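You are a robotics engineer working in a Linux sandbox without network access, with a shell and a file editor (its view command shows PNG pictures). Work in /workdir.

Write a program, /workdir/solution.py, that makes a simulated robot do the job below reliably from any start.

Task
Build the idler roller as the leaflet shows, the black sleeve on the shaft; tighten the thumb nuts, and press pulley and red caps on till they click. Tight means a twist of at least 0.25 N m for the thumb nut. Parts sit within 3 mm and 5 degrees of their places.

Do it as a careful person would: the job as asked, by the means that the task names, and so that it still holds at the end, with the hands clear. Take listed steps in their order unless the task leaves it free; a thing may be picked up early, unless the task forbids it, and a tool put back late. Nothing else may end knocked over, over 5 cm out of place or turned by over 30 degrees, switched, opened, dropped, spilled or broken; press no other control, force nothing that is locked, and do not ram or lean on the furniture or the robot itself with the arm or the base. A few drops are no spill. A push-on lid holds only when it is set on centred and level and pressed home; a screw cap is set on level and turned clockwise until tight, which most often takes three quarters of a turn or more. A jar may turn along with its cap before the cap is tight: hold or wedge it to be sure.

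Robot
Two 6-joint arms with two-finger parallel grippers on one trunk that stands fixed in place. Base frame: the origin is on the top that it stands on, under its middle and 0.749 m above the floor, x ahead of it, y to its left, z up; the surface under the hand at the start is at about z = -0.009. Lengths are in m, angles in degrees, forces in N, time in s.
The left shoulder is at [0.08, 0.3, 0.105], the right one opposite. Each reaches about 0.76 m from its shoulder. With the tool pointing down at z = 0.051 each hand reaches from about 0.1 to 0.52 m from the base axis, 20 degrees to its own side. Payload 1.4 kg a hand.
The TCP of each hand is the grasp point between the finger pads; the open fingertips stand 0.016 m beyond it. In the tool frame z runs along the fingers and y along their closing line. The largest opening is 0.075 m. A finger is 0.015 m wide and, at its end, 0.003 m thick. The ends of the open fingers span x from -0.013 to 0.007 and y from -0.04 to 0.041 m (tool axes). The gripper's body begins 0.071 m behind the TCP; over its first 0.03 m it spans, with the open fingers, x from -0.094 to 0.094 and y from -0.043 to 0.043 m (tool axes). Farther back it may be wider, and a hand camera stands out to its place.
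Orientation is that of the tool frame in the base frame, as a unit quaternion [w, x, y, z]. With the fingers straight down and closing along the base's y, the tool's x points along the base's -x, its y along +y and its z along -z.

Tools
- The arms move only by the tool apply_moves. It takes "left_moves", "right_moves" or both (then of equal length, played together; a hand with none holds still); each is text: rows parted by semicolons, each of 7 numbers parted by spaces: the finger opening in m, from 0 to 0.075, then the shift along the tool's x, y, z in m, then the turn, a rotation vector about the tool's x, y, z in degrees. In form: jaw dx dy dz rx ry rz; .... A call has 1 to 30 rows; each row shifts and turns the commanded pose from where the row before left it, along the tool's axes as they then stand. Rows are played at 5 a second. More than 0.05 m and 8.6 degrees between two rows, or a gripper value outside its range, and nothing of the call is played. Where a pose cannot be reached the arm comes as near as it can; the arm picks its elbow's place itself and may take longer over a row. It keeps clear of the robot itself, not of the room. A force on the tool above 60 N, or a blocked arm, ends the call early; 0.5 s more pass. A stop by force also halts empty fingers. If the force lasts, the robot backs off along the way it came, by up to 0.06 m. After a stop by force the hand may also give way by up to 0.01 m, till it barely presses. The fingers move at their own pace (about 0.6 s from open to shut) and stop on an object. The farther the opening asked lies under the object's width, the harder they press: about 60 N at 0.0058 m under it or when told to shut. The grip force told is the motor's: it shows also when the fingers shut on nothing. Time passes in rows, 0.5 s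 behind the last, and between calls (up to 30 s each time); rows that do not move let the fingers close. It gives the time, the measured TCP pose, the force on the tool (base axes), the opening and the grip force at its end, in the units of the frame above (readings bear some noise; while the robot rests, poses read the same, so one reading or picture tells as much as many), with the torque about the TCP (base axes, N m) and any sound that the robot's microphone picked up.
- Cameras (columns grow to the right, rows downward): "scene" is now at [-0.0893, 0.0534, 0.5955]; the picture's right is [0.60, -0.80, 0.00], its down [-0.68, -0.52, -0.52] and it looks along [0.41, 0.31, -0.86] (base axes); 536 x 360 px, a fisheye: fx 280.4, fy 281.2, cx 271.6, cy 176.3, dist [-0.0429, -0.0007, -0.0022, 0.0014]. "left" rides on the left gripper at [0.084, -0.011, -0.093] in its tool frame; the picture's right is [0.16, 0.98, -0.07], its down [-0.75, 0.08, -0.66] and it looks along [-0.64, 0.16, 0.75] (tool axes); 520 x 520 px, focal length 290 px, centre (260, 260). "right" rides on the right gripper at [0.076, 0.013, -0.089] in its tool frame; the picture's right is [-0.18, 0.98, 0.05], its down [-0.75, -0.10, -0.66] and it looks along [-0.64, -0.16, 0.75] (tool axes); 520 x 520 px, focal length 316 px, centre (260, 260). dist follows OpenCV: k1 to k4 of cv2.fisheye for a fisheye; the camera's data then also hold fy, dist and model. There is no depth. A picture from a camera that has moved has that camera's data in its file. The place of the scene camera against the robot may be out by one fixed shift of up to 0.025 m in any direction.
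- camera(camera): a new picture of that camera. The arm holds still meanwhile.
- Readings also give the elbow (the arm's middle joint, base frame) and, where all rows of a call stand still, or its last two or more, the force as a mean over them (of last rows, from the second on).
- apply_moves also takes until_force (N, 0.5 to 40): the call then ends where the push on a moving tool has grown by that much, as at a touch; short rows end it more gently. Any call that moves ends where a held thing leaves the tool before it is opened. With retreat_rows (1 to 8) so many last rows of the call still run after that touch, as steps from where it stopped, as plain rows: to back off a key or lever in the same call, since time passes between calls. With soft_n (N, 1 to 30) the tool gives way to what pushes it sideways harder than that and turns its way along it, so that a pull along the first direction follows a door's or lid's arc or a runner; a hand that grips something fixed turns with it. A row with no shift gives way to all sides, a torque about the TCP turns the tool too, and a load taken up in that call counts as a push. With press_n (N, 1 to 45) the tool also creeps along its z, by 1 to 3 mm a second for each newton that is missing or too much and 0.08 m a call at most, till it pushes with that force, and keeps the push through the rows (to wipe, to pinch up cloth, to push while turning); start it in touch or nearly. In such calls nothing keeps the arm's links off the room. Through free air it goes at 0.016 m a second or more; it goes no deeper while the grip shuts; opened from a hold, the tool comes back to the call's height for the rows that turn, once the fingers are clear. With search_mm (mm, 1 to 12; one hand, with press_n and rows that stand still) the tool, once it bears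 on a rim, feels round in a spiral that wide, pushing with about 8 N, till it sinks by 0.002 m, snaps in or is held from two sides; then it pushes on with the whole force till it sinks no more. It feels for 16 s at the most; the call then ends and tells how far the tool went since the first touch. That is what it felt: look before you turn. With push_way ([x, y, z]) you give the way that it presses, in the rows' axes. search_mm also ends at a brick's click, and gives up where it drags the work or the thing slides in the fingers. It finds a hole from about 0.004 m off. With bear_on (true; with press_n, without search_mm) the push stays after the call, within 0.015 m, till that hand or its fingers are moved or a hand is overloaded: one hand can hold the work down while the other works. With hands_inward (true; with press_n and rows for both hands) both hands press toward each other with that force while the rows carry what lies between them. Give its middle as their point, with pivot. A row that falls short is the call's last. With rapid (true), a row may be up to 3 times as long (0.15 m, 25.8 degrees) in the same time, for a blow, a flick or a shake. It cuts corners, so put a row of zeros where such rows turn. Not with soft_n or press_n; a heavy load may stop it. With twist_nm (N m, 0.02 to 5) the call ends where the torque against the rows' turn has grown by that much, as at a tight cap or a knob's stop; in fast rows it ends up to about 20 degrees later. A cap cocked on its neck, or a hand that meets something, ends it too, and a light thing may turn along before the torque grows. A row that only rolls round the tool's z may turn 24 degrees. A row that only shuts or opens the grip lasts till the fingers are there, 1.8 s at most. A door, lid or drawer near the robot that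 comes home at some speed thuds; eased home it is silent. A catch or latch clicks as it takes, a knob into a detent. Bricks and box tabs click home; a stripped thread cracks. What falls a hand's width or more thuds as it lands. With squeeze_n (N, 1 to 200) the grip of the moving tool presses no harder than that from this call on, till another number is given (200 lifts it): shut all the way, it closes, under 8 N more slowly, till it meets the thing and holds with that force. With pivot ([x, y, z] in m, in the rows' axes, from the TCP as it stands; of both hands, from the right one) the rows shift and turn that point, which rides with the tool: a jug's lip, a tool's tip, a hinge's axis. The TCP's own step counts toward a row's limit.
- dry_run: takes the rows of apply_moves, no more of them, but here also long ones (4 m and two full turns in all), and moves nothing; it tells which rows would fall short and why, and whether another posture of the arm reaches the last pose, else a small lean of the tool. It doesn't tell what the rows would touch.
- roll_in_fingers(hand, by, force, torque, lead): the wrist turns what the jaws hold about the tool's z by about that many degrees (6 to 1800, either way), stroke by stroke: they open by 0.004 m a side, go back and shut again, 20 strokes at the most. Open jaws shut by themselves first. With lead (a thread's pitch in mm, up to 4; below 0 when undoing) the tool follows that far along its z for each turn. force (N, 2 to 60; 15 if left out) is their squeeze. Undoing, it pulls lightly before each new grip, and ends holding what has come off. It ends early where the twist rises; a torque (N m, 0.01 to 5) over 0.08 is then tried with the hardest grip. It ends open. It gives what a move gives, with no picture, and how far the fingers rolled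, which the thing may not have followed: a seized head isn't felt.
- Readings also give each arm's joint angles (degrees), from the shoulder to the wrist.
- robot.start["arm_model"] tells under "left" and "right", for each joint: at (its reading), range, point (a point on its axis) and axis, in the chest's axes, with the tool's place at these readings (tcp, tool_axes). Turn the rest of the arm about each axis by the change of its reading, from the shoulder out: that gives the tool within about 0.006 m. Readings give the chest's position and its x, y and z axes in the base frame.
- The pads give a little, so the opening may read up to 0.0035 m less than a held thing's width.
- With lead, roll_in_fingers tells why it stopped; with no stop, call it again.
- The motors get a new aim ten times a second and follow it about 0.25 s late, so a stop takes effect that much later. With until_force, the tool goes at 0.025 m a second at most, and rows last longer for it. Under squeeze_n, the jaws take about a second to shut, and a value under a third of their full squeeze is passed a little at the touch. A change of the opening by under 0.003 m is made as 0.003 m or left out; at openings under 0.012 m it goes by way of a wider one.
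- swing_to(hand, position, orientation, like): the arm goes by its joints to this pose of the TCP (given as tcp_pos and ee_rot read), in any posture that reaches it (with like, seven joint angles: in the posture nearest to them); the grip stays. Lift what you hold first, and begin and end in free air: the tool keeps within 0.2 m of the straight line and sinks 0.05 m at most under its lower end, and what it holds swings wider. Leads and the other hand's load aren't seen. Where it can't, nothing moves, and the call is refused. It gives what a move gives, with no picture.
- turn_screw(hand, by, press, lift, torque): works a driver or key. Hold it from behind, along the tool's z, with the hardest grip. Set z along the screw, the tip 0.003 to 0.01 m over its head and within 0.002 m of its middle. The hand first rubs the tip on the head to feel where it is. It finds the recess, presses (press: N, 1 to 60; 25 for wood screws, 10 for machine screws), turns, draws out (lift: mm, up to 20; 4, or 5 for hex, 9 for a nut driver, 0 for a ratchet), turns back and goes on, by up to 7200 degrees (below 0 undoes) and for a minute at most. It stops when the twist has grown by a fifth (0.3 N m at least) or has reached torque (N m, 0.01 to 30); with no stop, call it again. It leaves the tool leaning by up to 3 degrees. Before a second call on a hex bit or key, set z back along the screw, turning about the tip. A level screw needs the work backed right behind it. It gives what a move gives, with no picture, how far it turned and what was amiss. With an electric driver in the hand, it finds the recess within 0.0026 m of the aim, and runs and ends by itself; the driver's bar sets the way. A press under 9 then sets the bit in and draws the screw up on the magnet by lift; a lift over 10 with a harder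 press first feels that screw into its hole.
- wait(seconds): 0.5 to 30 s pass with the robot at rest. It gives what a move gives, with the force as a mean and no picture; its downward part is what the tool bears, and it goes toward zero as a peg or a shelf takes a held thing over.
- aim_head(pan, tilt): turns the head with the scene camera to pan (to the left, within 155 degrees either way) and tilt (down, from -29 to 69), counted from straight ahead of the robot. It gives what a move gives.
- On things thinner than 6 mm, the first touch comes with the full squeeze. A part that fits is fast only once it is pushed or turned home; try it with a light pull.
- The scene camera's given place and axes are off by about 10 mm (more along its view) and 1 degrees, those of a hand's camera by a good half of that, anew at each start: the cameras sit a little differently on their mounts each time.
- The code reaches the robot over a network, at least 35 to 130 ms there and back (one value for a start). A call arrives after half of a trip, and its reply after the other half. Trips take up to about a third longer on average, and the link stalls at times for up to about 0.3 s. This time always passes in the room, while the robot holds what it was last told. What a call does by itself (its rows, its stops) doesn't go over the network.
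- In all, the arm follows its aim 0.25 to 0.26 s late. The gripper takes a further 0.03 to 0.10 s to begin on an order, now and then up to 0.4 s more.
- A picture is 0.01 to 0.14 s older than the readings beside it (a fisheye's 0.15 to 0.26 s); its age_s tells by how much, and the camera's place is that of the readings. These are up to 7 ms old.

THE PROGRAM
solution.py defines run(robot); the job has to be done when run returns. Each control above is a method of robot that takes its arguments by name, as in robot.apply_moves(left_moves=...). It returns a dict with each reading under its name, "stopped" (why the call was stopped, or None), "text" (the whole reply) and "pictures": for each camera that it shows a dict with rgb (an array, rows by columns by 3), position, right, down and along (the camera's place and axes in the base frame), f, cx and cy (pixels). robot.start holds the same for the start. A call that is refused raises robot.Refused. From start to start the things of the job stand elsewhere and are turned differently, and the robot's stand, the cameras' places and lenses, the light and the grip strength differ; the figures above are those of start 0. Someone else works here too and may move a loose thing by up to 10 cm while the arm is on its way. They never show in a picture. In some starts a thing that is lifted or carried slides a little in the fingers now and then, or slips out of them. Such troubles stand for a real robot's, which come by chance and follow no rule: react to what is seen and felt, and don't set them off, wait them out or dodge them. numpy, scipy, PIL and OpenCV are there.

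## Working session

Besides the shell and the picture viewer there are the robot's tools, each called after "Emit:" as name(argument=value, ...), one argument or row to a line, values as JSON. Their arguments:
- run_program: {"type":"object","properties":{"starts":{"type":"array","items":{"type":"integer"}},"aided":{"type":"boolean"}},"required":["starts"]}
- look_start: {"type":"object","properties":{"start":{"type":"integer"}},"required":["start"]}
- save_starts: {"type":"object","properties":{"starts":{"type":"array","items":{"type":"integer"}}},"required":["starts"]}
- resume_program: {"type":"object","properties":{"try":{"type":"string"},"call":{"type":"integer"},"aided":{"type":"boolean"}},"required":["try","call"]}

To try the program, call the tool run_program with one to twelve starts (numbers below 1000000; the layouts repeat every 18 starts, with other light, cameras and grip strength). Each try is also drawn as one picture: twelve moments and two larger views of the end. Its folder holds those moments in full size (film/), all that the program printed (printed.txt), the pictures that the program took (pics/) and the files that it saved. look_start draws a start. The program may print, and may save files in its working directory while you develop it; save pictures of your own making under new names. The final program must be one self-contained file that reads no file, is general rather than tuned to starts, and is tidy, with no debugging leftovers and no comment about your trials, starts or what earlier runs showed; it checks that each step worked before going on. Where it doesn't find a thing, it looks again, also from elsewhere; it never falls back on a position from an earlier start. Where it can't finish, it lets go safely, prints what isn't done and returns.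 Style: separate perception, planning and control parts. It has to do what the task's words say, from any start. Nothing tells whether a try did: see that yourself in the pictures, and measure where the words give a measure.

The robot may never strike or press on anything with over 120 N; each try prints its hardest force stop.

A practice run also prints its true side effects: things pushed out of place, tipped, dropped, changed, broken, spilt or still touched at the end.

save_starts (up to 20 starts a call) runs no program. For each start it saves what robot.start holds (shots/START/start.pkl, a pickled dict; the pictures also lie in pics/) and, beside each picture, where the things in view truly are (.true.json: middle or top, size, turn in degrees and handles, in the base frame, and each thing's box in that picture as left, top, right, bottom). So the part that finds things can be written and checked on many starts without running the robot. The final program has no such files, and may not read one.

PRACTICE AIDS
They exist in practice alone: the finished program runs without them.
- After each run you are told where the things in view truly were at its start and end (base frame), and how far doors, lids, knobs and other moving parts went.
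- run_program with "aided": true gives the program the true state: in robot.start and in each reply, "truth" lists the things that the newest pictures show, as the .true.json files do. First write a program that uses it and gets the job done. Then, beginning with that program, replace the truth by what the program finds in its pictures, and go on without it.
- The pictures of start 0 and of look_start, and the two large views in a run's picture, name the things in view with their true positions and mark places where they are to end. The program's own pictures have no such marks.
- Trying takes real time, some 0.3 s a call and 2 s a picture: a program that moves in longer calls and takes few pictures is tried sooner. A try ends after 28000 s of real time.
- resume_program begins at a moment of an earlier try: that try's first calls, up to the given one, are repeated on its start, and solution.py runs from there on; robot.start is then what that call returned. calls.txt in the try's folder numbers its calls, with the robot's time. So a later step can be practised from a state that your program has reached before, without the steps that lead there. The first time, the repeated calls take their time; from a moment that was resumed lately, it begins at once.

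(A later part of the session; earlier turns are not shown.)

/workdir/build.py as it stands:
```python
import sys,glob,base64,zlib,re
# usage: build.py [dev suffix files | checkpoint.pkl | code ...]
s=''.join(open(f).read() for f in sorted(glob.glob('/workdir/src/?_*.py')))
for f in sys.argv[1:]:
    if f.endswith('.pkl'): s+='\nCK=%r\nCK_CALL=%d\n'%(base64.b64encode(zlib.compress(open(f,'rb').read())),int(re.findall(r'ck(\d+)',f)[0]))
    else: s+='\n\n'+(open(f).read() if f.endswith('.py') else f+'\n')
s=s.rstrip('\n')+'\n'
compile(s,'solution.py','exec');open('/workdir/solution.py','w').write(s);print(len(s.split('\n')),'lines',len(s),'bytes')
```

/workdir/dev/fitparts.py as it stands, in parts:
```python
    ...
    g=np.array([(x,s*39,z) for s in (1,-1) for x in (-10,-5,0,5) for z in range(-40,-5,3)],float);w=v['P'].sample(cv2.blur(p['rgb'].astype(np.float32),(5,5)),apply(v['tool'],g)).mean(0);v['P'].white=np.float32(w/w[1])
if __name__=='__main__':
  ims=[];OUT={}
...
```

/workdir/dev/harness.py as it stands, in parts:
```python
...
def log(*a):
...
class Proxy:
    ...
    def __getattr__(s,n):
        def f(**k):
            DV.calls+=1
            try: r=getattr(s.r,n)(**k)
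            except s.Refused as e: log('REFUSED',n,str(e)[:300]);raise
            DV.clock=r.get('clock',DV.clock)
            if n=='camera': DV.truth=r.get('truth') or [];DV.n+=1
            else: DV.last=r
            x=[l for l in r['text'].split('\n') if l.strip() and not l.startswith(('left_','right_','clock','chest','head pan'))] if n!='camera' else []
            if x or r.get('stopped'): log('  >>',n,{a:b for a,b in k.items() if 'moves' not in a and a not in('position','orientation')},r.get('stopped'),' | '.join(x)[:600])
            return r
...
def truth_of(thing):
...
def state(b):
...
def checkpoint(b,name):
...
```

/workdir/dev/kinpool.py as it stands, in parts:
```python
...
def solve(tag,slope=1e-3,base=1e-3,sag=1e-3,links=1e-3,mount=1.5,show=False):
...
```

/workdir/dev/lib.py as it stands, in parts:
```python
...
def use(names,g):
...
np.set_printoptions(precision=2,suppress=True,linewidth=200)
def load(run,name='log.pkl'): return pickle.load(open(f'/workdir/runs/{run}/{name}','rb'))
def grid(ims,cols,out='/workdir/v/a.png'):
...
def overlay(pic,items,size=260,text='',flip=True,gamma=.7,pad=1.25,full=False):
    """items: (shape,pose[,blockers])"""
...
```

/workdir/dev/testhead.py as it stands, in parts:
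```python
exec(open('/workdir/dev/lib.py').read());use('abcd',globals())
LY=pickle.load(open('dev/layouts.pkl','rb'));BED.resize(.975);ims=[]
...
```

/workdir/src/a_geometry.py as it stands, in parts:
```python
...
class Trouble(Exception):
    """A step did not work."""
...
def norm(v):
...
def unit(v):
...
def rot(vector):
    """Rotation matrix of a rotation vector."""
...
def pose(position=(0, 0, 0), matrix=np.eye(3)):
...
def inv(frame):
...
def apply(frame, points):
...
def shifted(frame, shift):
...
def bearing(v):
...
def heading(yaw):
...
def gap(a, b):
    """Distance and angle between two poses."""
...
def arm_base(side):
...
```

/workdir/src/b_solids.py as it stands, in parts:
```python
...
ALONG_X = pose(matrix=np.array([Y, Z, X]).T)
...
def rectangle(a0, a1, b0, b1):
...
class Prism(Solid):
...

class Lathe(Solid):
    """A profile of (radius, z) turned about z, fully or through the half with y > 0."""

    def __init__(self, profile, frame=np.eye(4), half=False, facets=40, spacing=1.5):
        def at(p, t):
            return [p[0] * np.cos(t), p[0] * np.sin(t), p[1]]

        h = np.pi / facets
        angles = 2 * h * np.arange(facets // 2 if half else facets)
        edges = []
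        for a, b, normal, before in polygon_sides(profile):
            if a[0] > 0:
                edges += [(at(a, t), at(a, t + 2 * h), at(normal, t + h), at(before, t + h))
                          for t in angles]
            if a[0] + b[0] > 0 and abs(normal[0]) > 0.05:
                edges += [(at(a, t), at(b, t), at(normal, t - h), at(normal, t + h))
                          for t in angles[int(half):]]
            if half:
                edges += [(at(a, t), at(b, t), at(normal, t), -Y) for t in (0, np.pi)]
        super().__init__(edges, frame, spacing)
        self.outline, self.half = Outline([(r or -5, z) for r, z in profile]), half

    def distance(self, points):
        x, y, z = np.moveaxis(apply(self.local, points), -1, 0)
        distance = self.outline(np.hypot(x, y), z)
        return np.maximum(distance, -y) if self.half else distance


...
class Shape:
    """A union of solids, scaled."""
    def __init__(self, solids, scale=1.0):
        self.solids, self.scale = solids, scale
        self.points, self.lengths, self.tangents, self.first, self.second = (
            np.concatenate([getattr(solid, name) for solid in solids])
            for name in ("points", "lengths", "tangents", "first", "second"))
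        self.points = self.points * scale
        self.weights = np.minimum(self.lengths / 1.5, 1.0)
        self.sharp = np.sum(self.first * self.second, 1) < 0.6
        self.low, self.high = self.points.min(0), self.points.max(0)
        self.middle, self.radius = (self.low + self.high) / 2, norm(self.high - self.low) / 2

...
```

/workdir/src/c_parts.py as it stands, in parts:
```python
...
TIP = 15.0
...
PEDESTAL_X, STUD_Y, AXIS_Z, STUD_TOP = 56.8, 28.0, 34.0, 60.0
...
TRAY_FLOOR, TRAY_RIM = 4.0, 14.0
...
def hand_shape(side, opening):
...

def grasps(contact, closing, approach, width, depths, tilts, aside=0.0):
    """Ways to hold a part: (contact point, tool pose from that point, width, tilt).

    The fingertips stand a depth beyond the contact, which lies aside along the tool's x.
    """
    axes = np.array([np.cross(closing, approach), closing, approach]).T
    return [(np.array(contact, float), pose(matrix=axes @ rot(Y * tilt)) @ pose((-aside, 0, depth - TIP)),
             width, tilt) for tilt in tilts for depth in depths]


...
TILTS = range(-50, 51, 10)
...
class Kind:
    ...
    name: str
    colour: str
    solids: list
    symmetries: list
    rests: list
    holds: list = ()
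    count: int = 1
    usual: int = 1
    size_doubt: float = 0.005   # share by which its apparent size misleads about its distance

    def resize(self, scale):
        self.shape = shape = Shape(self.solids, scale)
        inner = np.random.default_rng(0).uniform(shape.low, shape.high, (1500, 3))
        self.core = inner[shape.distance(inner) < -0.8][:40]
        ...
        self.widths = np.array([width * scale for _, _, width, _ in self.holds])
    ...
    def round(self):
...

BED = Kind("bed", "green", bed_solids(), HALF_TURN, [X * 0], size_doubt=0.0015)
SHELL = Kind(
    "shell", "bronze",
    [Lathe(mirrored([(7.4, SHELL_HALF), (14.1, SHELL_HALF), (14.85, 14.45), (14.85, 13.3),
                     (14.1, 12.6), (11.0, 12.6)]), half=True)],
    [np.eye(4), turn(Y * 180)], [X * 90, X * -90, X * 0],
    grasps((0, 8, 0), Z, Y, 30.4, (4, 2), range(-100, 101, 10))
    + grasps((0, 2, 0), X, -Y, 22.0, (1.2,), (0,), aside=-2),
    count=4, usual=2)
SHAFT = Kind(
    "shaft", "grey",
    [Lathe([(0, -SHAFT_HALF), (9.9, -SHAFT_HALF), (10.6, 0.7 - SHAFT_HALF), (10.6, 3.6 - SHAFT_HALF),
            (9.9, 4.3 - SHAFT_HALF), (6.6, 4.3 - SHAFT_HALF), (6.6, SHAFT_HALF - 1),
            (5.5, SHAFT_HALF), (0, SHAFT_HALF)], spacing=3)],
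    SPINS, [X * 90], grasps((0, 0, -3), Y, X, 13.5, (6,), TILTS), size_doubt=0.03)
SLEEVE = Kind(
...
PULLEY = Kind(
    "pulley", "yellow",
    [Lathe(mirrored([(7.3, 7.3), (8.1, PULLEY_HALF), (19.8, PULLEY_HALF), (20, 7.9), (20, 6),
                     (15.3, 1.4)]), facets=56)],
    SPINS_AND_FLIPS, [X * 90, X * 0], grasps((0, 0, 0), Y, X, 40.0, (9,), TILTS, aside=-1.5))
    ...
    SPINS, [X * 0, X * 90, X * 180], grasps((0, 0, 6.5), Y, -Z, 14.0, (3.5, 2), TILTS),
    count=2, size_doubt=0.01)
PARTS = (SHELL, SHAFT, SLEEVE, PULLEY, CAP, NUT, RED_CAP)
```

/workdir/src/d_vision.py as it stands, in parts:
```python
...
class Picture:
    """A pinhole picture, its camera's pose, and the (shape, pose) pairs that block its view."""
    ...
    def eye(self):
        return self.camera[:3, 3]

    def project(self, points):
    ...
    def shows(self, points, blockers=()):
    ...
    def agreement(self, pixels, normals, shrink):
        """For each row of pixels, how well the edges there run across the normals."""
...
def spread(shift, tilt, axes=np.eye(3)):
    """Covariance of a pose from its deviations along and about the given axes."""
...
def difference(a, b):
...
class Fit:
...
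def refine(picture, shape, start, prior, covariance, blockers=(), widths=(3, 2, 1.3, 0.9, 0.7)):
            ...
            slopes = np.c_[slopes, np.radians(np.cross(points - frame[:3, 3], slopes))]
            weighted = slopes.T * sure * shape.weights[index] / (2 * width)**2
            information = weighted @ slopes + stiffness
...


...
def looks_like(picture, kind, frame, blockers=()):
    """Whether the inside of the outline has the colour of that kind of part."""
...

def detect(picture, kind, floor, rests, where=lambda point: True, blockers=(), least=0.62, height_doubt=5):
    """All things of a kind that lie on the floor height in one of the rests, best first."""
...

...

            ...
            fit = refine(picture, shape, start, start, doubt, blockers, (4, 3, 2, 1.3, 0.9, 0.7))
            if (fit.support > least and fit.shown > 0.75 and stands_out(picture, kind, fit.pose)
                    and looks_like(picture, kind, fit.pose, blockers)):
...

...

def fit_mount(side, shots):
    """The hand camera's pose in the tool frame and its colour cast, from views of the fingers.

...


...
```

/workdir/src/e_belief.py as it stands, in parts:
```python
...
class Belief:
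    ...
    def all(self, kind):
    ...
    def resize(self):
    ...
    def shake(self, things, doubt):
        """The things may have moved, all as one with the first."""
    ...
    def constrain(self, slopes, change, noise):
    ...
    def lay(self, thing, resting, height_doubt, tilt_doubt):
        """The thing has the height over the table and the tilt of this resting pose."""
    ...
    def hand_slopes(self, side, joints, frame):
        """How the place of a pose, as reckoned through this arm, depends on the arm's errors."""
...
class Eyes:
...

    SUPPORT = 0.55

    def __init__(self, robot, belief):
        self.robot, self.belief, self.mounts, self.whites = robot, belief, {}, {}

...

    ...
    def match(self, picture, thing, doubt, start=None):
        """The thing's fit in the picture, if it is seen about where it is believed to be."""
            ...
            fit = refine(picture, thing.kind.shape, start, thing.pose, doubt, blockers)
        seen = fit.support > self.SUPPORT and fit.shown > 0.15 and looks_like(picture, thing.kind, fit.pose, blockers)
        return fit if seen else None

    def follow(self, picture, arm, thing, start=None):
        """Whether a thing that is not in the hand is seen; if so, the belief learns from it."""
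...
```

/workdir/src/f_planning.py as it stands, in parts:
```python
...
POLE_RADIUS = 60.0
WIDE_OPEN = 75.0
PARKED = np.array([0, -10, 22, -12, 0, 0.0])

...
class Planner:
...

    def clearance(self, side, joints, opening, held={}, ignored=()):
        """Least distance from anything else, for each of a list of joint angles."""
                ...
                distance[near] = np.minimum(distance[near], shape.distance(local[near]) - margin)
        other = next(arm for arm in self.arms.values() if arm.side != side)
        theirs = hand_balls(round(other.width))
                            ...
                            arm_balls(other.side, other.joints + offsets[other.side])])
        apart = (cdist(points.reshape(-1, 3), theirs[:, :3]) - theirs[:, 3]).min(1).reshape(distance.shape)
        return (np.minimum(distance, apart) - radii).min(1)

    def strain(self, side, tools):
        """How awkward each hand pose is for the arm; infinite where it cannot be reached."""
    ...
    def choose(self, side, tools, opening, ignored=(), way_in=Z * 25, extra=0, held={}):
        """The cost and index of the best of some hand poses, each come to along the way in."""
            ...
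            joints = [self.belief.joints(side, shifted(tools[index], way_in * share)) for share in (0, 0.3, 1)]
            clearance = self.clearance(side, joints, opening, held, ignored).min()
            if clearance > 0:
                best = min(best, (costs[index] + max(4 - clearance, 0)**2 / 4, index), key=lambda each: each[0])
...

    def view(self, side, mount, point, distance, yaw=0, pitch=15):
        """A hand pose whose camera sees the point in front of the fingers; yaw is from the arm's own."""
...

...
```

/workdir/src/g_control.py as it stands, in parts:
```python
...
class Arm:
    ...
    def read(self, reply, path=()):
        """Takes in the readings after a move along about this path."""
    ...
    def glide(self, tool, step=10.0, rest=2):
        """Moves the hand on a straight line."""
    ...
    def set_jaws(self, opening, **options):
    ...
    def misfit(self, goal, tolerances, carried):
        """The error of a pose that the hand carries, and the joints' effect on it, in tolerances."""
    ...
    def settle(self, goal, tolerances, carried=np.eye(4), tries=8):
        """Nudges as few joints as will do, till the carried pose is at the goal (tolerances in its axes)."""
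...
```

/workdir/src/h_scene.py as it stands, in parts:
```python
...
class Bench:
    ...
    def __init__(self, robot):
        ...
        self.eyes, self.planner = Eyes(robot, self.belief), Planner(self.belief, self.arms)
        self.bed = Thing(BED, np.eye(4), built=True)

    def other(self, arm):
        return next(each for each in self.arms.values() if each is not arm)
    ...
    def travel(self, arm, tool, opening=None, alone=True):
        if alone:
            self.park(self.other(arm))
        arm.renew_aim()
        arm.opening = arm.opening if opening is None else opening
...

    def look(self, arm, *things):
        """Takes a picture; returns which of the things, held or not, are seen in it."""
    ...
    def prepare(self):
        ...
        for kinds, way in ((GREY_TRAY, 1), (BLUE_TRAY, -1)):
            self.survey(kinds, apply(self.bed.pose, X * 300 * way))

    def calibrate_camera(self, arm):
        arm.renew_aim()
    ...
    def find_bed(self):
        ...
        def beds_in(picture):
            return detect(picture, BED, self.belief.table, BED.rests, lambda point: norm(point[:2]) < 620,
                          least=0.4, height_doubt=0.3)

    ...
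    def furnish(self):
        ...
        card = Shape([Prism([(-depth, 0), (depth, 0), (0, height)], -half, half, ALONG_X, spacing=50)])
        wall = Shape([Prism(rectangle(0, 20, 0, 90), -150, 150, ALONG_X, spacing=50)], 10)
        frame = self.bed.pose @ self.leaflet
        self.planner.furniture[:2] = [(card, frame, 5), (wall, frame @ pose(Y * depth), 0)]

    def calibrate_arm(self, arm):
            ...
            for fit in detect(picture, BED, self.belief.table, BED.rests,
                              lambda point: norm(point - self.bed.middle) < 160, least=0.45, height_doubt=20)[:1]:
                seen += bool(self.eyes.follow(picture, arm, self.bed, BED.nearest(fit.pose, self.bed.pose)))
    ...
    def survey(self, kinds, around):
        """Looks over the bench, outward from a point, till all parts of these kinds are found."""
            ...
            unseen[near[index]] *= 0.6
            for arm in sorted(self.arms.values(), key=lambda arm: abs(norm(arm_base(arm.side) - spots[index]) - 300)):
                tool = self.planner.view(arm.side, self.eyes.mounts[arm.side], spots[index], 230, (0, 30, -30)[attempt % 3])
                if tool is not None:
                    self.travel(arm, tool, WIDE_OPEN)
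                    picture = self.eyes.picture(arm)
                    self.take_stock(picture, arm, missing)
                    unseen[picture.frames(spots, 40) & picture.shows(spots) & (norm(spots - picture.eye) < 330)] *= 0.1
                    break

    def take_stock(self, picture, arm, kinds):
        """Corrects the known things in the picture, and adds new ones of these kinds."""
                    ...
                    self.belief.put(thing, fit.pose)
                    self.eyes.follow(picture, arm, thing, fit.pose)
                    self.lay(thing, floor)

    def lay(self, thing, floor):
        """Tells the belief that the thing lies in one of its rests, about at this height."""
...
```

```bash
cd /workdir; cat > dev/show.py <<'E'
# show.py run cols size spec...   spec = call[:kindprefix[:pad]] ; no kind -> whole picture ; kind '-' raw zoom on the fingertips
exec(open('/workdir/dev/lib.py').read());use('abcd',globals())
KN={k.name:k for k in (BED,*PARTS)}
def getpic(run,call,R=None):
    run=glob.glob(f'/workdir/runs/{run}')[0];R=R or pickle.load(open(run+'/pics.pkl','rb'));R=[r for r in R if 'side' in r]
    i=min(range(len(R)),key=lambda i:abs(R[i]['call']-call));r=R[i]
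    fs=[f for f in sorted(glob.glob(run+'/pics/*.png'),key=lambda f:int(f.split('/')[-1].split('_')[0])) if 'scene' not in f]
    rgb=cv2.imdecode(np.frombuffer(r['jpg'],np.uint8),1) if r.get('jpg') else cv2.imread(fs[len(fs)-len(R)+i])[:,:,::-1].copy()
    for k in KN.values(): k.resize(r['scale'])
    return Picture(rgb,r['focal'],r['centre'],r['camera'],r['white'],[(hand_shape(r['side'],round(r['width'])),r['tool'])]),r
if __name__=='__main__':
    ims=[];run=sys.argv[1]
    for spec in sys.argv[4:]:
        if '_' in spec: run=spec;continue
        s=spec.split(':');P,r=getpic(run,int(s[0]));F=r['fits'];size=int(sys.argv[3])
        if len(s)>1 and s[1]=='-':
            u=P.project(apply(r['tool'],[0,0,TIP])).astype(int);h=int(s[2]) if len(s)>2 else 90;k=size/2/h
            im=cv2.warpAffine(P.rgb,np.array([[-k,0,size/2+u[0]*k],[0,-k,size/2+u[1]*k]]),(size,size),flags=cv2.INTER_CUBIC);im=(255*(im/255.)**.7).astype(np.uint8);cv2.putText(im,str(r['call']),(3,13),0,.45,(255,255,0));ims.append(im);continue
        if len(s)>1: F=sorted(F,key=lambda f:s[1] not in f['kind'])
        items=[(KN[f['kind']].shape,P.camera@f['pose']) for f in F]
        items=[(a,b,[x for x in items if x[1] is not b]) for a,b in items]
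        ims.append(overlay(P,items,size,'%d '%r['call']+' '.join('%.2f'%f['support'] for f in F[:4]),full=len(s)==1,pad=float(s[2]) if len(s)>2 else 1.6))
    grid(ims,int(sys.argv[2]))
E
sed -i "s/not l.startswith(('left_','right_',/'joints allow' not in l and not l.startswith(('left_','right_',/" dev/harness.py
python dev/show.py 010_start8 3 520 44 47 010_start13 44 47 50 51; grep -v ">>" runs/010_start13/log.txt | sed -n 13,40p | cut -c1-150
```

```text
  44   66.7     p19 bearing cap ok s0.82 v1.00 [ 0.1  0.2 -0.2  0.4 -0.1 -0.1] m0
  44   66.7     p19 bearing cap ok s0.80 v0.99 [ 0.  -0.  -0.  -0.  -0.1 -0.1] m0
  44   66.7     p19 thumb nut ok s0.70 v1.00 [ 1.9 -0.3  2.2  2.  -6.1 -8.8] m0
  44   66.7     p19 thumb nut ok s0.68 v0.96 [-0.2 -1.3  1.8 -0.1  0.4 -3.2] m0
  44   66.7     p19 red cap ok s0.94 v1.00 [-0.6  0.1  0.3  1.8  4.4  8. ] m0
  44   66.7     p19 red cap ok s0.93 v1.00 [-0.7  0.   0.8  0.3  1.6  7.1] m0
  46   70.2     p20 bearing cap ok s0.71 v1.00 [ 1.9  0.4 -1.  -0.1 -0.2  0.2] m2
  46   70.2     p20 bearing cap ok s0.79 v1.00 [ 0.2 -0.1 -0.2  0.1 -0.  -0. ] m0
  46   70.2     p20 thumb nut ok s0.89 v0.58 [-0.3 -0.1 -0.7 -0.  -0.2 -0.8] m2
  46   70.2     p20 thumb nut NOT SEEN s0.89 v0.58 [ -1.  -57.7  -0.5   0.2  -0.3  -1.4] m10042
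  46   70.2     p20 red cap ok s0.94 v1.00 [ 1.2  0.6 -1.3 -0.1 -0.1 -0.8] m1
  46   70.2     p20 red cap ok s0.94 v1.00 [ 1.4  0.6 -1.4  0.  -0.1  0.7] m1
  46   70.2     p20 thumb nut ok s0.75 v1.00 [ 0.  -0.6  0.7 -0.8 -1.3  0.8] m0
  46   70.2     p20 thumb nut ok s0.80 v1.00 [ 2.5  2.4 -3.1  7.1 -7.4  5.6] m0
  49   77.5     p21 shell ok s0.79 v1.00 [ 0.   0.  -0.  -0.3  0.1 -0. ] m0
  49   77.5     p21 shell ok s0.76 v1.00 [ 0.1  0.1 -0.1 -0.2  0.2 -0. ] m0
  49   77.5     p21 shell ok s0.75 v1.00 [ 0.7  0.2  0.6  0.1 -0.2  0. ] m0
  49   77.5     p21 sleeve ok s0.74 v0.96 [-0.3  0.   0.4  1.   5.9 -0.5] m0
  49   77.5     p21 pulley ok s0.90 v1.00 [-7.   4.8  7.8  2.3 -2.2  2.2] m0
  51   82.9     p22 shell ok s0.80 v0.83 [-2.1 -1.2 -1.9 -0.5 -0.1 -0.2] m4
  51   82.9     p22 shell NOT SEEN s0.78 v0.08 [ 0.1 -0.   0.4 -0.1 -0.5  0.3] m1
  51   82.9     p22 shell ok s0.65 v1.00 [ 0.3  0.3  0.  -1.7 -0.1 -0.1] m1
  51   82.9     p22 shell ok s0.74 v1.00 [-0.  -0.   0.1 -0.3 -0.1  0. ] m0
  53   88.3     p23 sleeve ok s0.81 v0.77 [-1.7  0.2 -0.5 -0.1  0.1 -0. ] m1
  53   88.3     p23 pulley ok s0.90 v1.00 [ 0.4  0.4 -1.1  0.2  0.6 -0.1] m2
  53   88.3     p23 shell ok s0.70 v1.00 [ 1.6 -0.5 -2.   0.7 -0.1  0.5] m7
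  53   88.3     p23 shaft NOT SEEN s0.50 v1.00 [ 10.4  -2.1  -5.8  -3.6 -39.6   3.5] m4
  53   88.3 == CHECKPOINT prepared cpu 9.71
```

View /workdir/v/a.png

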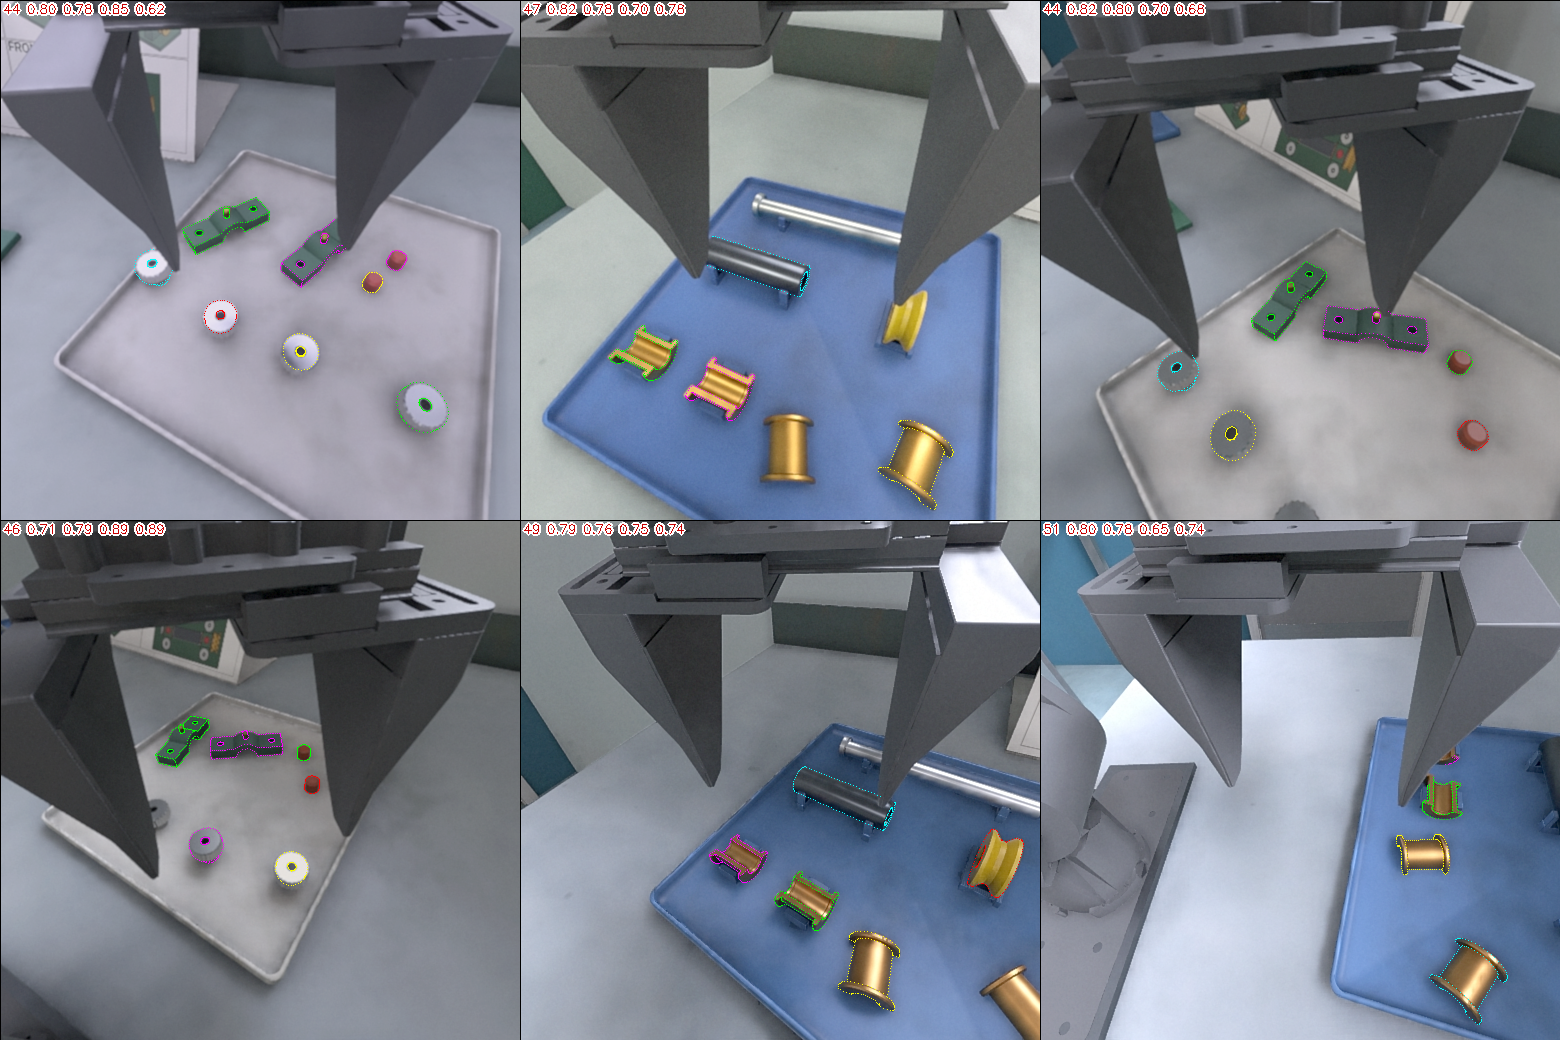

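```bash
cd /workdir; cat > dev/ed.py <<'E'
import glob
def ed(letter,*pairs):
    p=glob.glob(f'/workdir/src/{letter}_*.py')[0] if len(letter)==1 else letter;s=open(p).read()
    for a,b in zip(pairs[::2],pairs[1::2]):
        assert s.count(a)==1,(s.count(a),a)
        s=s.replace(a,b)
    open(p,'w').write(s)
def redef(letter,text):
    """replace the def (function or method) with the same name and indent"""
    import re
    p=glob.glob(f'/workdir/src/{letter}_*.py')[0];s=open(p).read();text=text.strip('\n')
    ind,name=re.match(r'( *)def (\w+)',text).groups()
    m=list(re.finditer(rf'^{ind}def {name}\(.*\n(?:(?:{ind} .*)?\n)*',s,re.M));assert len(m)==1,(name,len(m));m=m[0]
    tail=len(m.group())-len(m.group().rstrip('\n'))
    open(p,'w').write(s[:m.start()]+text+'\n'*tail+s[m.end():])
E
python - <<'E'
exec(open('/workdir/dev/ed.py').read())
ed('b',"        self.sharp =","        self.round = len(solids) == 1 and isinstance(solids[0], Lathe) and not solids[0].half\n        self.sharp =")
ed('d',"            weighted = slopes.T * sure","            if shape.round:\n                slopes[:, 3:] -= np.outer(slopes[:, 3:] @ frame[:3, 2], frame[:3, 2])\n            weighted = slopes.T * sure")
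ed('h',"""                    self.eyes.follow(picture, arm, thing, fit.pose)
                    self.lay(thing, floor)
""","""                    self.lay(thing, floor)
                    self.eyes.follow(picture, arm, thing, fit.pose)
""")
ed('f',"- theirs[:, 3]).min(1)","- theirs[:, 3] - 20).min(1)")
E
cat > /tmp/a.py <<'E'
__name__='x';exec(open('/workdir/dev/show.py').read())
ims=[];_r=refine
def refine(p,sh,st,*a,**k):
    f=_r(p,sh,st,*a,**k);ims.append(overlay(p,[(sh,f.pose),(sh,st)],200,'%.2f %.2f'%(f.support,f.shown)));return f
for run,c,k in (('010_start8',47,SHELL),('010_start8',47,PULLEY),('010_start8',47,SHAFT),('010_start13',53,SHAFT)):
    P,r=getpic(run,c);detect(P,k,r['table']+4+(4.5 if k is SHAFT else 0),k.rests[:k.usual],lambda p:norm(p-P.eye)<380)
grid(ims,8)
E
python /tmp/a.py
```

```text
(no output)
```

View /workdir/v/a.png

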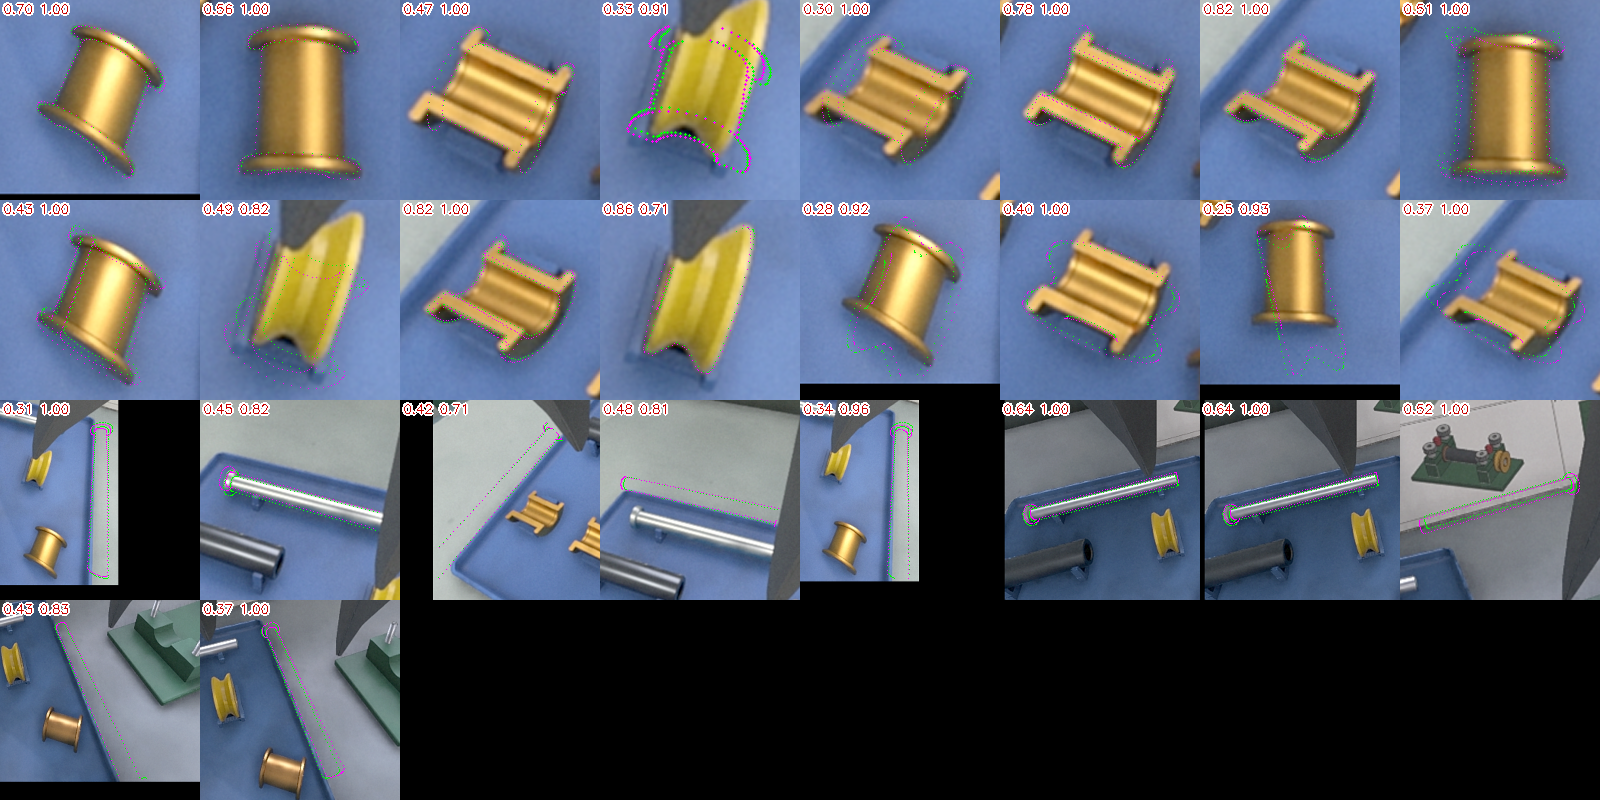

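```bash
cd /workdir; python - <<'E'
exec(open('/workdir/dev/ed.py').read())
ed('c',"    size_doubt: float = 0.005 ","    support: float = 0.6        # least share of its contour that shows as edges\n    size_doubt: float = 0.005 ",
"size_doubt=0.0015)","support=0.45, size_doubt=0.0015)","count=4, usual=2)","count=4, usual=2, support=0.52)","TILTS), size_doubt=0.03)","TILTS), support=0.45, size_doubt=0.03)","count=2, size_doubt=0.01)","count=2, support=0.7, size_doubt=0.01)",
"def grasps(",'''def tray_shape(length, width):
    a, b = length / 2, width / 2
    rims = [(-a, a, -b, 3 - b), (-a, a, b - 3, b), (-a, 3 - a, -b, b), (a - 3, a, -b, b)]
    return Shape([Box(-a, a, -b, b, -10, TRAY_FLOOR)] + [Box(*rim, -10, TRAY_RIM) for rim in rims])


def grasps(''')
ed('b',"class Lathe(Solid):",'''class Box(Solid):
    """An obstacle only: its one edge is its diagonal."""

    def __init__(self, *bounds):
        super().__init__([(bounds[::2], bounds[1::2], Z, Z)], np.eye(4), 2.0)

    def distance(self, points):
        outside = np.maximum(self.low - points, points - self.high)
        return norm(np.maximum(outside, 0)) + np.minimum(outside.max(-1), 0)


class Lathe(Solid):''')
ed('d',"least=0.62, ","","fit.support > least and","fit.support > kind.support and","def fit_mount(",'''def find_tray(pictures, parts, table):
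    """The pose and size of the tray round these points, by the straight edges of its rim."""
    middle = np.r_[parts[:, :2].mean(0), table]

    def best_rim(yaw):
        normal, along = heading(yaw), heading(yaw + 90)
        offsets = ((parts - middle) @ normal).max() + np.arange(8, 170, 1.5)
        starts = middle + offsets[:, None, None] * normal + np.arange(-100, 101, 10)[:, None] * along
        total, count = 0, 20
        for picture in pictures:
            inside = ((picture.eye - middle) @ normal < offsets)[:, None, None]
            for points in (starts + Z * TRAY_RIM - normal * np.where(inside, 0, 3),
                           starts + inside * (Z * TRAY_FLOOR - 3 * normal)):
                pixels = picture.project(points)
                normals = unit(picture.project(points + along) - pixels)[..., ::-1] * [1, -1]
                total = total + picture.agreement(pixels, normals, 2) * points.shape[1]
                count = count + picture.frames(points).sum(1)
        scores = total / count
        return scores.max(), offsets[scores.argmax()]

    scores, offsets = np.array([best_rim(yaw) for yaw in range(360)]).T.reshape(2, 4, 90)
    yaw = scores.sum(0).argmax()
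    ahead, left, behind, right = offsets[:, yaw]
    frame = pose(middle, rot(Z * yaw)) @ pose(((ahead - behind) / 2, (left - right) / 2, 0))
    return frame, (ahead + behind, left + right)


def fit_mount(''')
ed('e',"    SUPPORT = 0.55\n\n","","""        seen = fit.support > self.SUPPORT and fit.shown > 0.15 and looks_like(picture, thing.kind, fit.pose, blockers)
""","""        change = difference(fit.pose, thing.pose)
        seen = (fit.support > 0.85 * thing.kind.support and fit.shown > 0.15
                and change @ np.linalg.solve(doubt, change) < 60
                and looks_like(picture, thing.kind, fit.pose, blockers))
""")
ed('h',"""norm(point[:2]) < 620,
                          least=0.4, height_doubt""","norm(point[:2]) < 620, height_doubt","least=0.45, ","",
"Shape([Prism(rectangle(0, 20, 0, 90), -150, 150, ALONG_X, spacing=50)], 10)","Shape([Box(-1500, 1500, 0, 200, -100, 1000)])",
"""            self.survey(kinds, apply(self.bed.pose, X * 300 * way))
""","""            self.survey(kinds, apply(self.bed.pose, X * 300 * way))
            self.measure_tray(kinds)
""",
"""            for arm in sorted(self.arms.values(), key=lambda arm: abs(norm(arm_base(arm.side) - spots[index]) - 300)):
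                tool = self.planner.view(arm.side, self.eyes.mounts[arm.side], spots[index], 230, (0, 30, -30)[attempt % 3])
                if tool is not None:
                    self.travel(arm, tool, WIDE_OPEN)
                    picture = self.eyes.picture(arm)
                    self.take_stock(picture, arm, missing)
                    unseen[picture.frames(spots, 40) & picture.shows(spots) & (norm(spots - picture.eye) < 330)] *= 0.1
                    break
""","""            picture = self.inspect(spots[index], missing, 230, (0, 30, -30)[attempt % 3])
            if picture:
                unseen[picture.frames(spots, 40) & picture.shows(spots) & (norm(spots - picture.eye) < 280)] *= 0.3

    def inspect(self, point, kinds, distance, yaw):
        \"\"\"Takes stock round a point with the arm that is better placed for it, if either can.\"\"\"
        for arm in sorted(self.arms.values(), key=lambda arm: norm(arm_base(arm.side) - point)):
            tool = self.planner.view(arm.side, self.eyes.mounts[arm.side], point, distance, yaw)
            if tool is not None:
                self.travel(arm, tool, WIDE_OPEN)
                picture = self.eyes.picture(arm)
                self.take_stock(picture, arm, kinds)
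                return picture
        return None

    def measure_tray(self, kinds):
        parts = np.array([thing.middle for kind in kinds for thing in self.belief.all(kind)])
        if not len(parts):
            raise Trouble("no parts are to be seen")
        pictures = [self.inspect(parts.mean(0), (), 300, yaw) for yaw in (35, -35)]
        frame, size = find_tray([picture for picture in pictures if picture], parts, self.belief.table)
        self.trays.append((inv(self.bed.pose) @ frame, size))
        self.furnish()
""","""        self.planner.furniture[:2] = [(card, frame, 5), (wall, frame @ pose(Y * depth), 0)]
""","""        self.planner.furniture = [(card, frame, 5), (wall, frame @ pose(Y * depth), 0)]
        self.planner.furniture += [(tray_shape(*size), self.bed.pose @ place, 0) for place, size in self.trays]
""","built=True)\n","built=True)\n        self.leaflet, self.trays = None, []\n")
ed('f',"def clearance(self, side, joints, opening, held={}, ignored=()):","def clearance(self, side, joints, opening, held={}, ignored=(), alone=False):",
"        other = next(","        if alone:\n            return (distance - radii).min(1)\n        other = next(","self.clearance(side, joints, opening, held, ignored).min()","self.clearance(side, joints, opening, held, ignored, alone=True).min()","if clearance > 0:","if clearance > -0.7:",
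"    def view(self",'''    def reach(self, side, thing, frame, grasp, opening, way_in=Z * 25):
        """The cost of holding the thing by this grasp at a pose, and the best of the poses that look the same."""
        frames = frame @ np.array(thing.kind.symmetries)
        cost, index = self.choose(side, frames @ grasp, opening, [thing], way_in)
        return cost, None if index is None else frames[index]

    def carry(self, side, thing, start, goal):
        """The cost, the grasp's index and the start pose for the best way to take a thing to a goal."""
        kind, best = thing.kind, (np.inf, None, None)
        strains = sum(self.strain(side, frame @ np.array(kind.symmetries) @ kind.grasps[:, None]).min(1)
                      for frame in (start, goal)) + kind.awkward
        for index in np.argsort(strains):
            if strains[index] >= best[0]:
                break
            grasp, width = kind.grasps[index], kind.widths[index]
            cost, frame = self.reach(side, thing, start, grasp, width + GAP_TO_TAKE)
            cost += self.reach(side, thing, goal, grasp, width + GAP_TO_LEAVE)[0] + kind.awkward[index]
            best = min(best, (cost, index, frame), key=lambda each: each[0])
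        return best

    def view(self''',"WIDE_OPEN = 75.0\n","WIDE_OPEN, GAP_TO_TAKE, GAP_TO_LEAVE = 75.0, 11.0, 6.0\n")
ed('c',"        return self\n","        self.awkward = np.array([awkward for _, _, _, awkward in self.holds])\n        return self\n",
"width, tilt) for tilt in tilts for depth in depths]","width, rank + (tilt / 60)**2) for tilt in tilts for rank, depth in enumerate(depths)]","width, tilt).","width, awkwardness).",
"grasps((0, 8, 0), Z, Y, 30.4, (4, 2), range(-100, 101, 10))","grasps((0, 9, 0), Z, Y, 30.4, (5, 3), TILTS)")
E
cat > src/i_handling.py <<'E'
# ======================================================================================
# The job: taking things and putting them down
# ======================================================================================

class Hands(Bench):
    """Takes things and brings them to a pose, watching with the hand camera all the way."""

    def see(self, arm, *things):
        for _ in range(2):
            seen = self.look(arm, *things)
            if len(seen) == len(things):
                return
        raise Trouble(f"the {next(thing for thing in things if thing not in seen).kind.name} is not where it was")

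    def take(self, arm, thing, grasp, width, squeeze=200):
        """Grips the thing with the tool at this pose in the thing's frame."""
        self.travel(arm, shifted(thing.pose @ grasp, Z * 45), min(WIDE_OPEN, width + 30))
        self.belief.shake([thing], spread((2, 2, 0.1), (0.1, 0.1, 3)))
        self.see(arm, thing)
        above = apply(thing.pose, thing.kind.shape.points)[:, 2].max() - apply(thing.pose @ grasp, Z * TIP)[2]
        arm.opening = width + GAP_TO_TAKE
        arm.glide(shifted(thing.pose @ grasp, Z * (above + 5)))
        self.see(arm, thing)
        arm.settle(shifted(thing.pose @ grasp, Z * (above + 5)), (3, 2, 4, 3, 3, 3))
        arm.glide(thing.pose @ grasp)
        self.see(arm, thing)
        if not arm.settle(thing.pose @ grasp, (1.5, 1.5, 1.3, 2, 2, 2), tries=5) and gap(arm.tool, thing.pose @ grasp)[0] > 3.5:
            raise Trouble(f"the fingers do not get round the {thing.kind.name}")
        arm.set_jaws(0, squeeze_n=squeeze)
        if not -4.5 < arm.width - width < 2:
            raise Trouble(f"the fingers missed the {thing.kind.name}")
        off = (inv(arm.tool) @ thing.pose @ grasp)[:3, 3] * [1, 0, 1]
        arm.held[thing] = Fit(pose(off) @ inv(grasp), spread((1, 0.4, 0.8), (1.5, 2, 1.5)))

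    def lift(self, arm, height=25):
        arm.glide(shifted(arm.tool, Z * height))

    def bring(self, arm, thing, goal, way_in):
        """Travels till the held thing is a way in from its goal; returns the goal as the hand can best have it."""
        _, frame = self.planner.reach(arm.side, thing, goal, inv(arm.held[thing].pose), arm.width + GAP_TO_LEAVE, way_in)
        if frame is None:
            raise Trouble(f"the {thing.kind.name} sits badly in the fingers")
        self.travel(arm, shifted(frame, way_in) @ inv(arm.held[thing].pose))
        return frame

    def align(self, arm, thing, other, place, tolerances, rounds=6):
        """Brings the held thing to a place in the other thing's frame, as closely as the camera confirms."""
        for _ in range(rounds):
            self.see(arm, other, thing)
            grip = arm.held[thing].pose
            if norm(arm.misfit(other.pose @ place, tolerances, grip)[0]) < 1.2:
                return True
            arm.settle(other.pose @ place, tolerances, grip, tries=6)
        return False

    def release(self, arm, gap_wanted=GAP_TO_LEAVE):
        tool = arm.tool
        for thing, grip in arm.held.items():
            self.belief.put(thing, tool @ grip.pose)
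            self.belief.constrain({**self.belief.hand_slopes(arm.side, arm.joints, thing.pose), thing: np.eye(6)},
                                  np.zeros(6), spread(1.5, 4))
        arm.held = {}
        arm.set_jaws(arm.width + gap_wanted + 2)


E
cat > dev/x1.py <<'E'
def seat(x,s,up): return pose(np.array([x*PEDESTAL_X,0,AXIS_Z])*s,np.array([-Y,-Z,X] if up else [Y,Z,X]).T)
def fetch(b,side,thing,goal,squeeze=200):
    arm=b.arms[side];c,i,fr=b.planner.carry(side,thing,thing.pose,goal);log('plan',thing.kind.name,c,i)
    b.take(arm,thing,inv(thing.pose)@fr@thing.kind.grasps[i],thing.kind.widths[i],squeeze);log('width',arm.width,thing.kind.widths[i])
    b.lift(arm);b.see(arm,thing);log('grip',difference(arm.held[thing].pose,inv(thing.kind.grasps[i])),arm.force);return arm
def tr(b,thing):
    t=truth_of(thing);u=truth_of(b.bed)
    log('TRUTH',thing.kind.name,t and ((rot(Z*-u['yaw'])@(np.array(t['centre'])-[*u['centre'][:2],u['foot_top_z'][0]])*1000).round(1) if u else t['centre'],t['yaw'],t['tilt']),'bed',u and (u['centre'],u['yaw']),'belief',apply(inv(b.bed.pose),thing.middle))
def put(b,arm,thing,place,up,tol):
    place=inv(b.bed.pose)@b.bring(arm,thing,b.bed.pose@place,Z*(up+15));b.see(arm,b.bed,thing)
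    arm.glide(b.bed.pose@shifted(place,Z*(up+2))@inv(arm.held[thing].pose))
    log('align',b.align(arm,thing,b.bed,shifted(place,Z*up),tol));tr(b,thing);return place
def main(b):
    b.prepare();state(b);log([((b.bed.pose@p)[:3,3],bearing((b.bed.pose@p)[:,0]),s) for p,s in b.trays]);checkpoint(b,'prepared');s=b.belief.scale
    for x,thing in zip((1,-1),[t for t in b.belief.all(SHELL) if t.pose[2,1]<0]):
        arm=fetch(b,'left',thing,b.bed.pose@seat(x,s,True))
        place=put(b,arm,thing,seat(x,s,True),12,(1.5,1.5,.6,2,2,2))
        arm.glide(b.bed.pose@shifted(place,Z*-.5)@inv(arm.held[thing].pose),5);b.look(arm,b.bed,thing);tr(b,thing)
        b.release(arm);b.lift(arm,35);b.look(arm,b.bed,thing);tr(b,thing);log(difference(inv(b.bed.pose)@thing.pose,place));thing.built=True
    checkpoint(b,'shells')
TOP=Hands
E
python build.py dev/harness.py dev/x1.py
```

```text
1882 lines 91859 bytes
```

Emit:
run_program(
  starts=[8,13],
  aided=true,
)

```text
start 8: the program ran to its end; ended at 155 s after 99 calls; force stops 0; side effects: the hand isn't clear of idler bed; picture: runs/011_start8/film.png
truly, at the start (base frame, m): bearing bed middle [0.3, 0.084, 0.025], turned -90.0 degrees; bearing shell middle [0.231, 0.367, 0.007], turned -153.0 degrees; bearing shell middle [0.259, 0.305, 0.007], turned -6.0 degrees; idler shaft middle [0.393, 0.401, 0.015], turned 5.0 degrees; roller sleeve middle [0.322, 0.443, 0.019], turned -175.0 degrees; bearing cap middle [0.39, -0.19, 0.012], turned 44.0 degrees; bearing cap middle [0.377, -0.274, 0.012], turned -126.0 degrees; belt pulley middle [0.329, 0.336, 0.019], turned 5.0 degrees; nipple cap middle [0.352, -0.316, 0.006], turned -104.0 degrees; thumb nut middle [0.328, -0.148, 0.01], turned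 164.0 degrees; thumb nut middle [0.296, -0.209, 0.01], turned 166.0 degrees; nipple cap middle [0.378, -0.336, 0.006], turned 92.0 degrees; thumb nut middle [0.281, -0.265, 0.01], turned -167.0 degrees; thumb nut middle [0.264, -0.339, 0.01], turned -18.0 degrees; idler cap tray middle [0.338, -0.268, 0.003], turned -106.0 degrees; idler shaft tray middle [0.311, 0.393, 0.008], turned -85.0 degrees
truly, at the end (base frame, m): bearing bed middle [0.3, 0.084, 0.025], turned -90.0 degrees; bearing shell middle [0.3, 0.029, 0.023], turned 90.0 degrees; bearing shell middle [0.3, 0.139, 0.023], turned 90.0 degrees; bearing shell middle [0.231, 0.367, 0.007], turned -153.0 degrees; bearing shell middle [0.259, 0.305, 0.007], turned -6.0 degrees; idler shaft middle [0.393, 0.401, 0.015], turned 5.0 degrees; roller sleeve middle [0.322, 0.443, 0.019], turned -175.0 degrees; bearing cap middle [0.39, -0.19, 0.012], turned 44.0 degrees; bearing cap middle [0.377, -0.274, 0.012], turned -126.0 degrees; belt pulley middle [0.329, 0.336, 0.019], turned 5.0 degrees; thumb nut middle [0.328, -0.148, 0.01], turned 164.0 degrees; thumb nut middle [0.296, -0.209, 0.01], turned 166.0 degrees; thumb nut middle [0.281, -0.265, 0.01], turned -167.0 degrees; thumb nut middle [0.264, -0.339, 0.01], turned -18.0 degrees; idler shaft tray middle [0.311, 0.393, 0.008], turned -85.0 degrees; idler roller leaflet middle [0.58, 0.078, 0.129], turned -92.0 degrees

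start 13: the program ran to its end; ended at 117 s after 72 calls; force stops 0; side effects: idler rounds is still touched; picture: runs/011_start13/film.png
truly, at the start (base frame, m): bearing bed middle [0.306, 0.054, 0.023], turned -99.0 degrees; bearing shell middle [0.323, 0.412, 0.005], turned 77.0 degrees; bearing shell middle [0.31, 0.358, 0.005], turned 77.0 degrees; bearing shell middle [0.291, 0.314, 0.005], turned 1.0 degrees; bearing shell middle [0.301, 0.241, 0.005], turned 45.0 degrees; idler shaft middle [0.452, 0.298, 0.012], turned -13.0 degrees; roller sleeve middle [0.397, 0.359, 0.017], turned -13.0 degrees; bearing cap middle [0.329, -0.202, 0.01], turned -83.0 degrees; bearing cap middle [0.348, -0.27, 0.01], turned 31.0 degrees; belt pulley middle [0.372, 0.256, 0.017], turned -13.0 degrees; nipple cap middle [0.324, -0.352, 0.004], turned -51.0 degrees; thumb nut middle [0.232, -0.19, 0.007], turned -7.0 degrees; thumb nut middle [0.23, -0.249, 0.007], turned 32.0 degrees; nipple cap middle [0.363, -0.329, 0.004], turned 64.0 degrees; thumb nut middle [0.223, -0.304, 0.007], turned -37.0 degrees; thumb nut middle [0.231, -0.37, 0.007], turned 8.0 degrees
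truly, at the end (base frame, m): bearing bed middle [0.306, 0.054, 0.023], turned -99.0 degrees; bearing shell middle [0.323, 0.413, 0.005], turned 77.0 degrees; bearing shell middle [0.31, 0.358, 0.005], turned 77.0 degrees; bearing shell middle [0.291, 0.314, 0.005], turned 1.0 degrees; bearing shell middle [0.301, 0.241, 0.005], turned 45.0 degrees; idler shaft middle [0.452, 0.298, 0.012], turned -13.0 degrees; roller sleeve middle [0.397, 0.359, 0.017], turned -13.0 degrees; bearing cap middle [0.329, -0.202, 0.01], turned -83.0 degrees; bearing cap middle [0.348, -0.27, 0.01], turned 31.0 degrees; belt pulley middle [0.372, 0.256, 0.017], turned -13.0 degrees; thumb nut middle [0.232, -0.19, 0.007], turned -7.0 degrees; thumb nut middle [0.23, -0.249, 0.007], turned 32.0 degrees; thumb nut middle [0.223, -0.304, 0.007], turned -37.0 degrees; thumb nut middle [0.231, -0.37, 0.007], turned 8.0 degrees; idler shaft tray middle [0.372, 0.315, 0.006], turned -103.0 degrees; idler cap tray middle [0.296, -0.283, 0.001], turned -95.0 degrees
in
    arm=fetch(b,'left',thing,b.bed.pose@seat(x,s,True))
  File "solution.py", line 1864, in fetch
    b.take(arm,thing,inv(thing.pose)@fr@thing.kind.grasps[i],thing.kind.widths[i],squeeze);log('width',arm.width,thing.kind.widths[i])
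    ~~~~~~^^^^^^^^^^^^^^^^^^^^^^^^^^^^^^^^^^^^^^^^^^^^^^^^^^^^^^^^^^^^^^^^^^^^^^^^^^^^^^^^
  File "solution.py", line 1741, in take
    raise Trouble(f"the fingers do not get round the {thing.kind.name}")
<run_path>.Trouble: the fingers do not get round the shell
```

```bash
cd /workdir; cat > dev/lg.sh <<'E'
# lg.sh run from [to]
awk -v a=$2 -v b=${3:-99999} '$1+0>=a && $1+0<=b' /workdir/runs/$1/log.txt | grep -v "True [0-9]*$\|False [0-9]*$\| left \[\| right \[" | sed 's/  */ /g; s/\[ /[/g; s/\. / /g; s/ \]/]/g; s/^ *\([0-9]*\) [0-9.]* /\1 /; s/ p[0-9]* / /; s/ ok / /' | cut -c1-${W:-400}
E
sh dev/lg.sh 011_start8 56 | sed -n '/scale/,$p'; sh dev/lg.sh 011_start13 56| sed -n '/scale/,$p'
```

```text
99 scale 97.36 table -3.89
99 END cpu 12.47
61 scale 95.69 table -7.14
61 [(array([287.53, -284.11, -7.15]), np.float64(85.0898201587969), (np.float64(230.09847281365313), np.float64(245.6513859928262))), (array([368.84, 315.05, -7.14]), np.float64(76.00000000000001), (np.float64(228.42542063772174), np.float64(254.8186593597296)))]
61 == CHECKPOINT prepared cpu 11.89
61 plan shell 2.23 9
63 shell s0.82 v1.00 [-1.4 1.1 0.1 0.1 -0.1 0.1] m1
65 shell s0.80 v1.00 [0.2 -0 -0.4 0.1 -0.1 0.3] m0
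65 settle True 0 [-1.2 1.3 -0.7 0 -0.3 -0.3]
67 shell s0.75 v1.00 [0.7 0.3 -0.7 0.1 -0.1 0.2] m3
72 settle False 5 [-4.3 1.6 5.7 -0.3 -0.9 -0.2]
72 Traceback (most recent call last):
72 scale 95.77 table -7.32
72 END cpu 12.27
```

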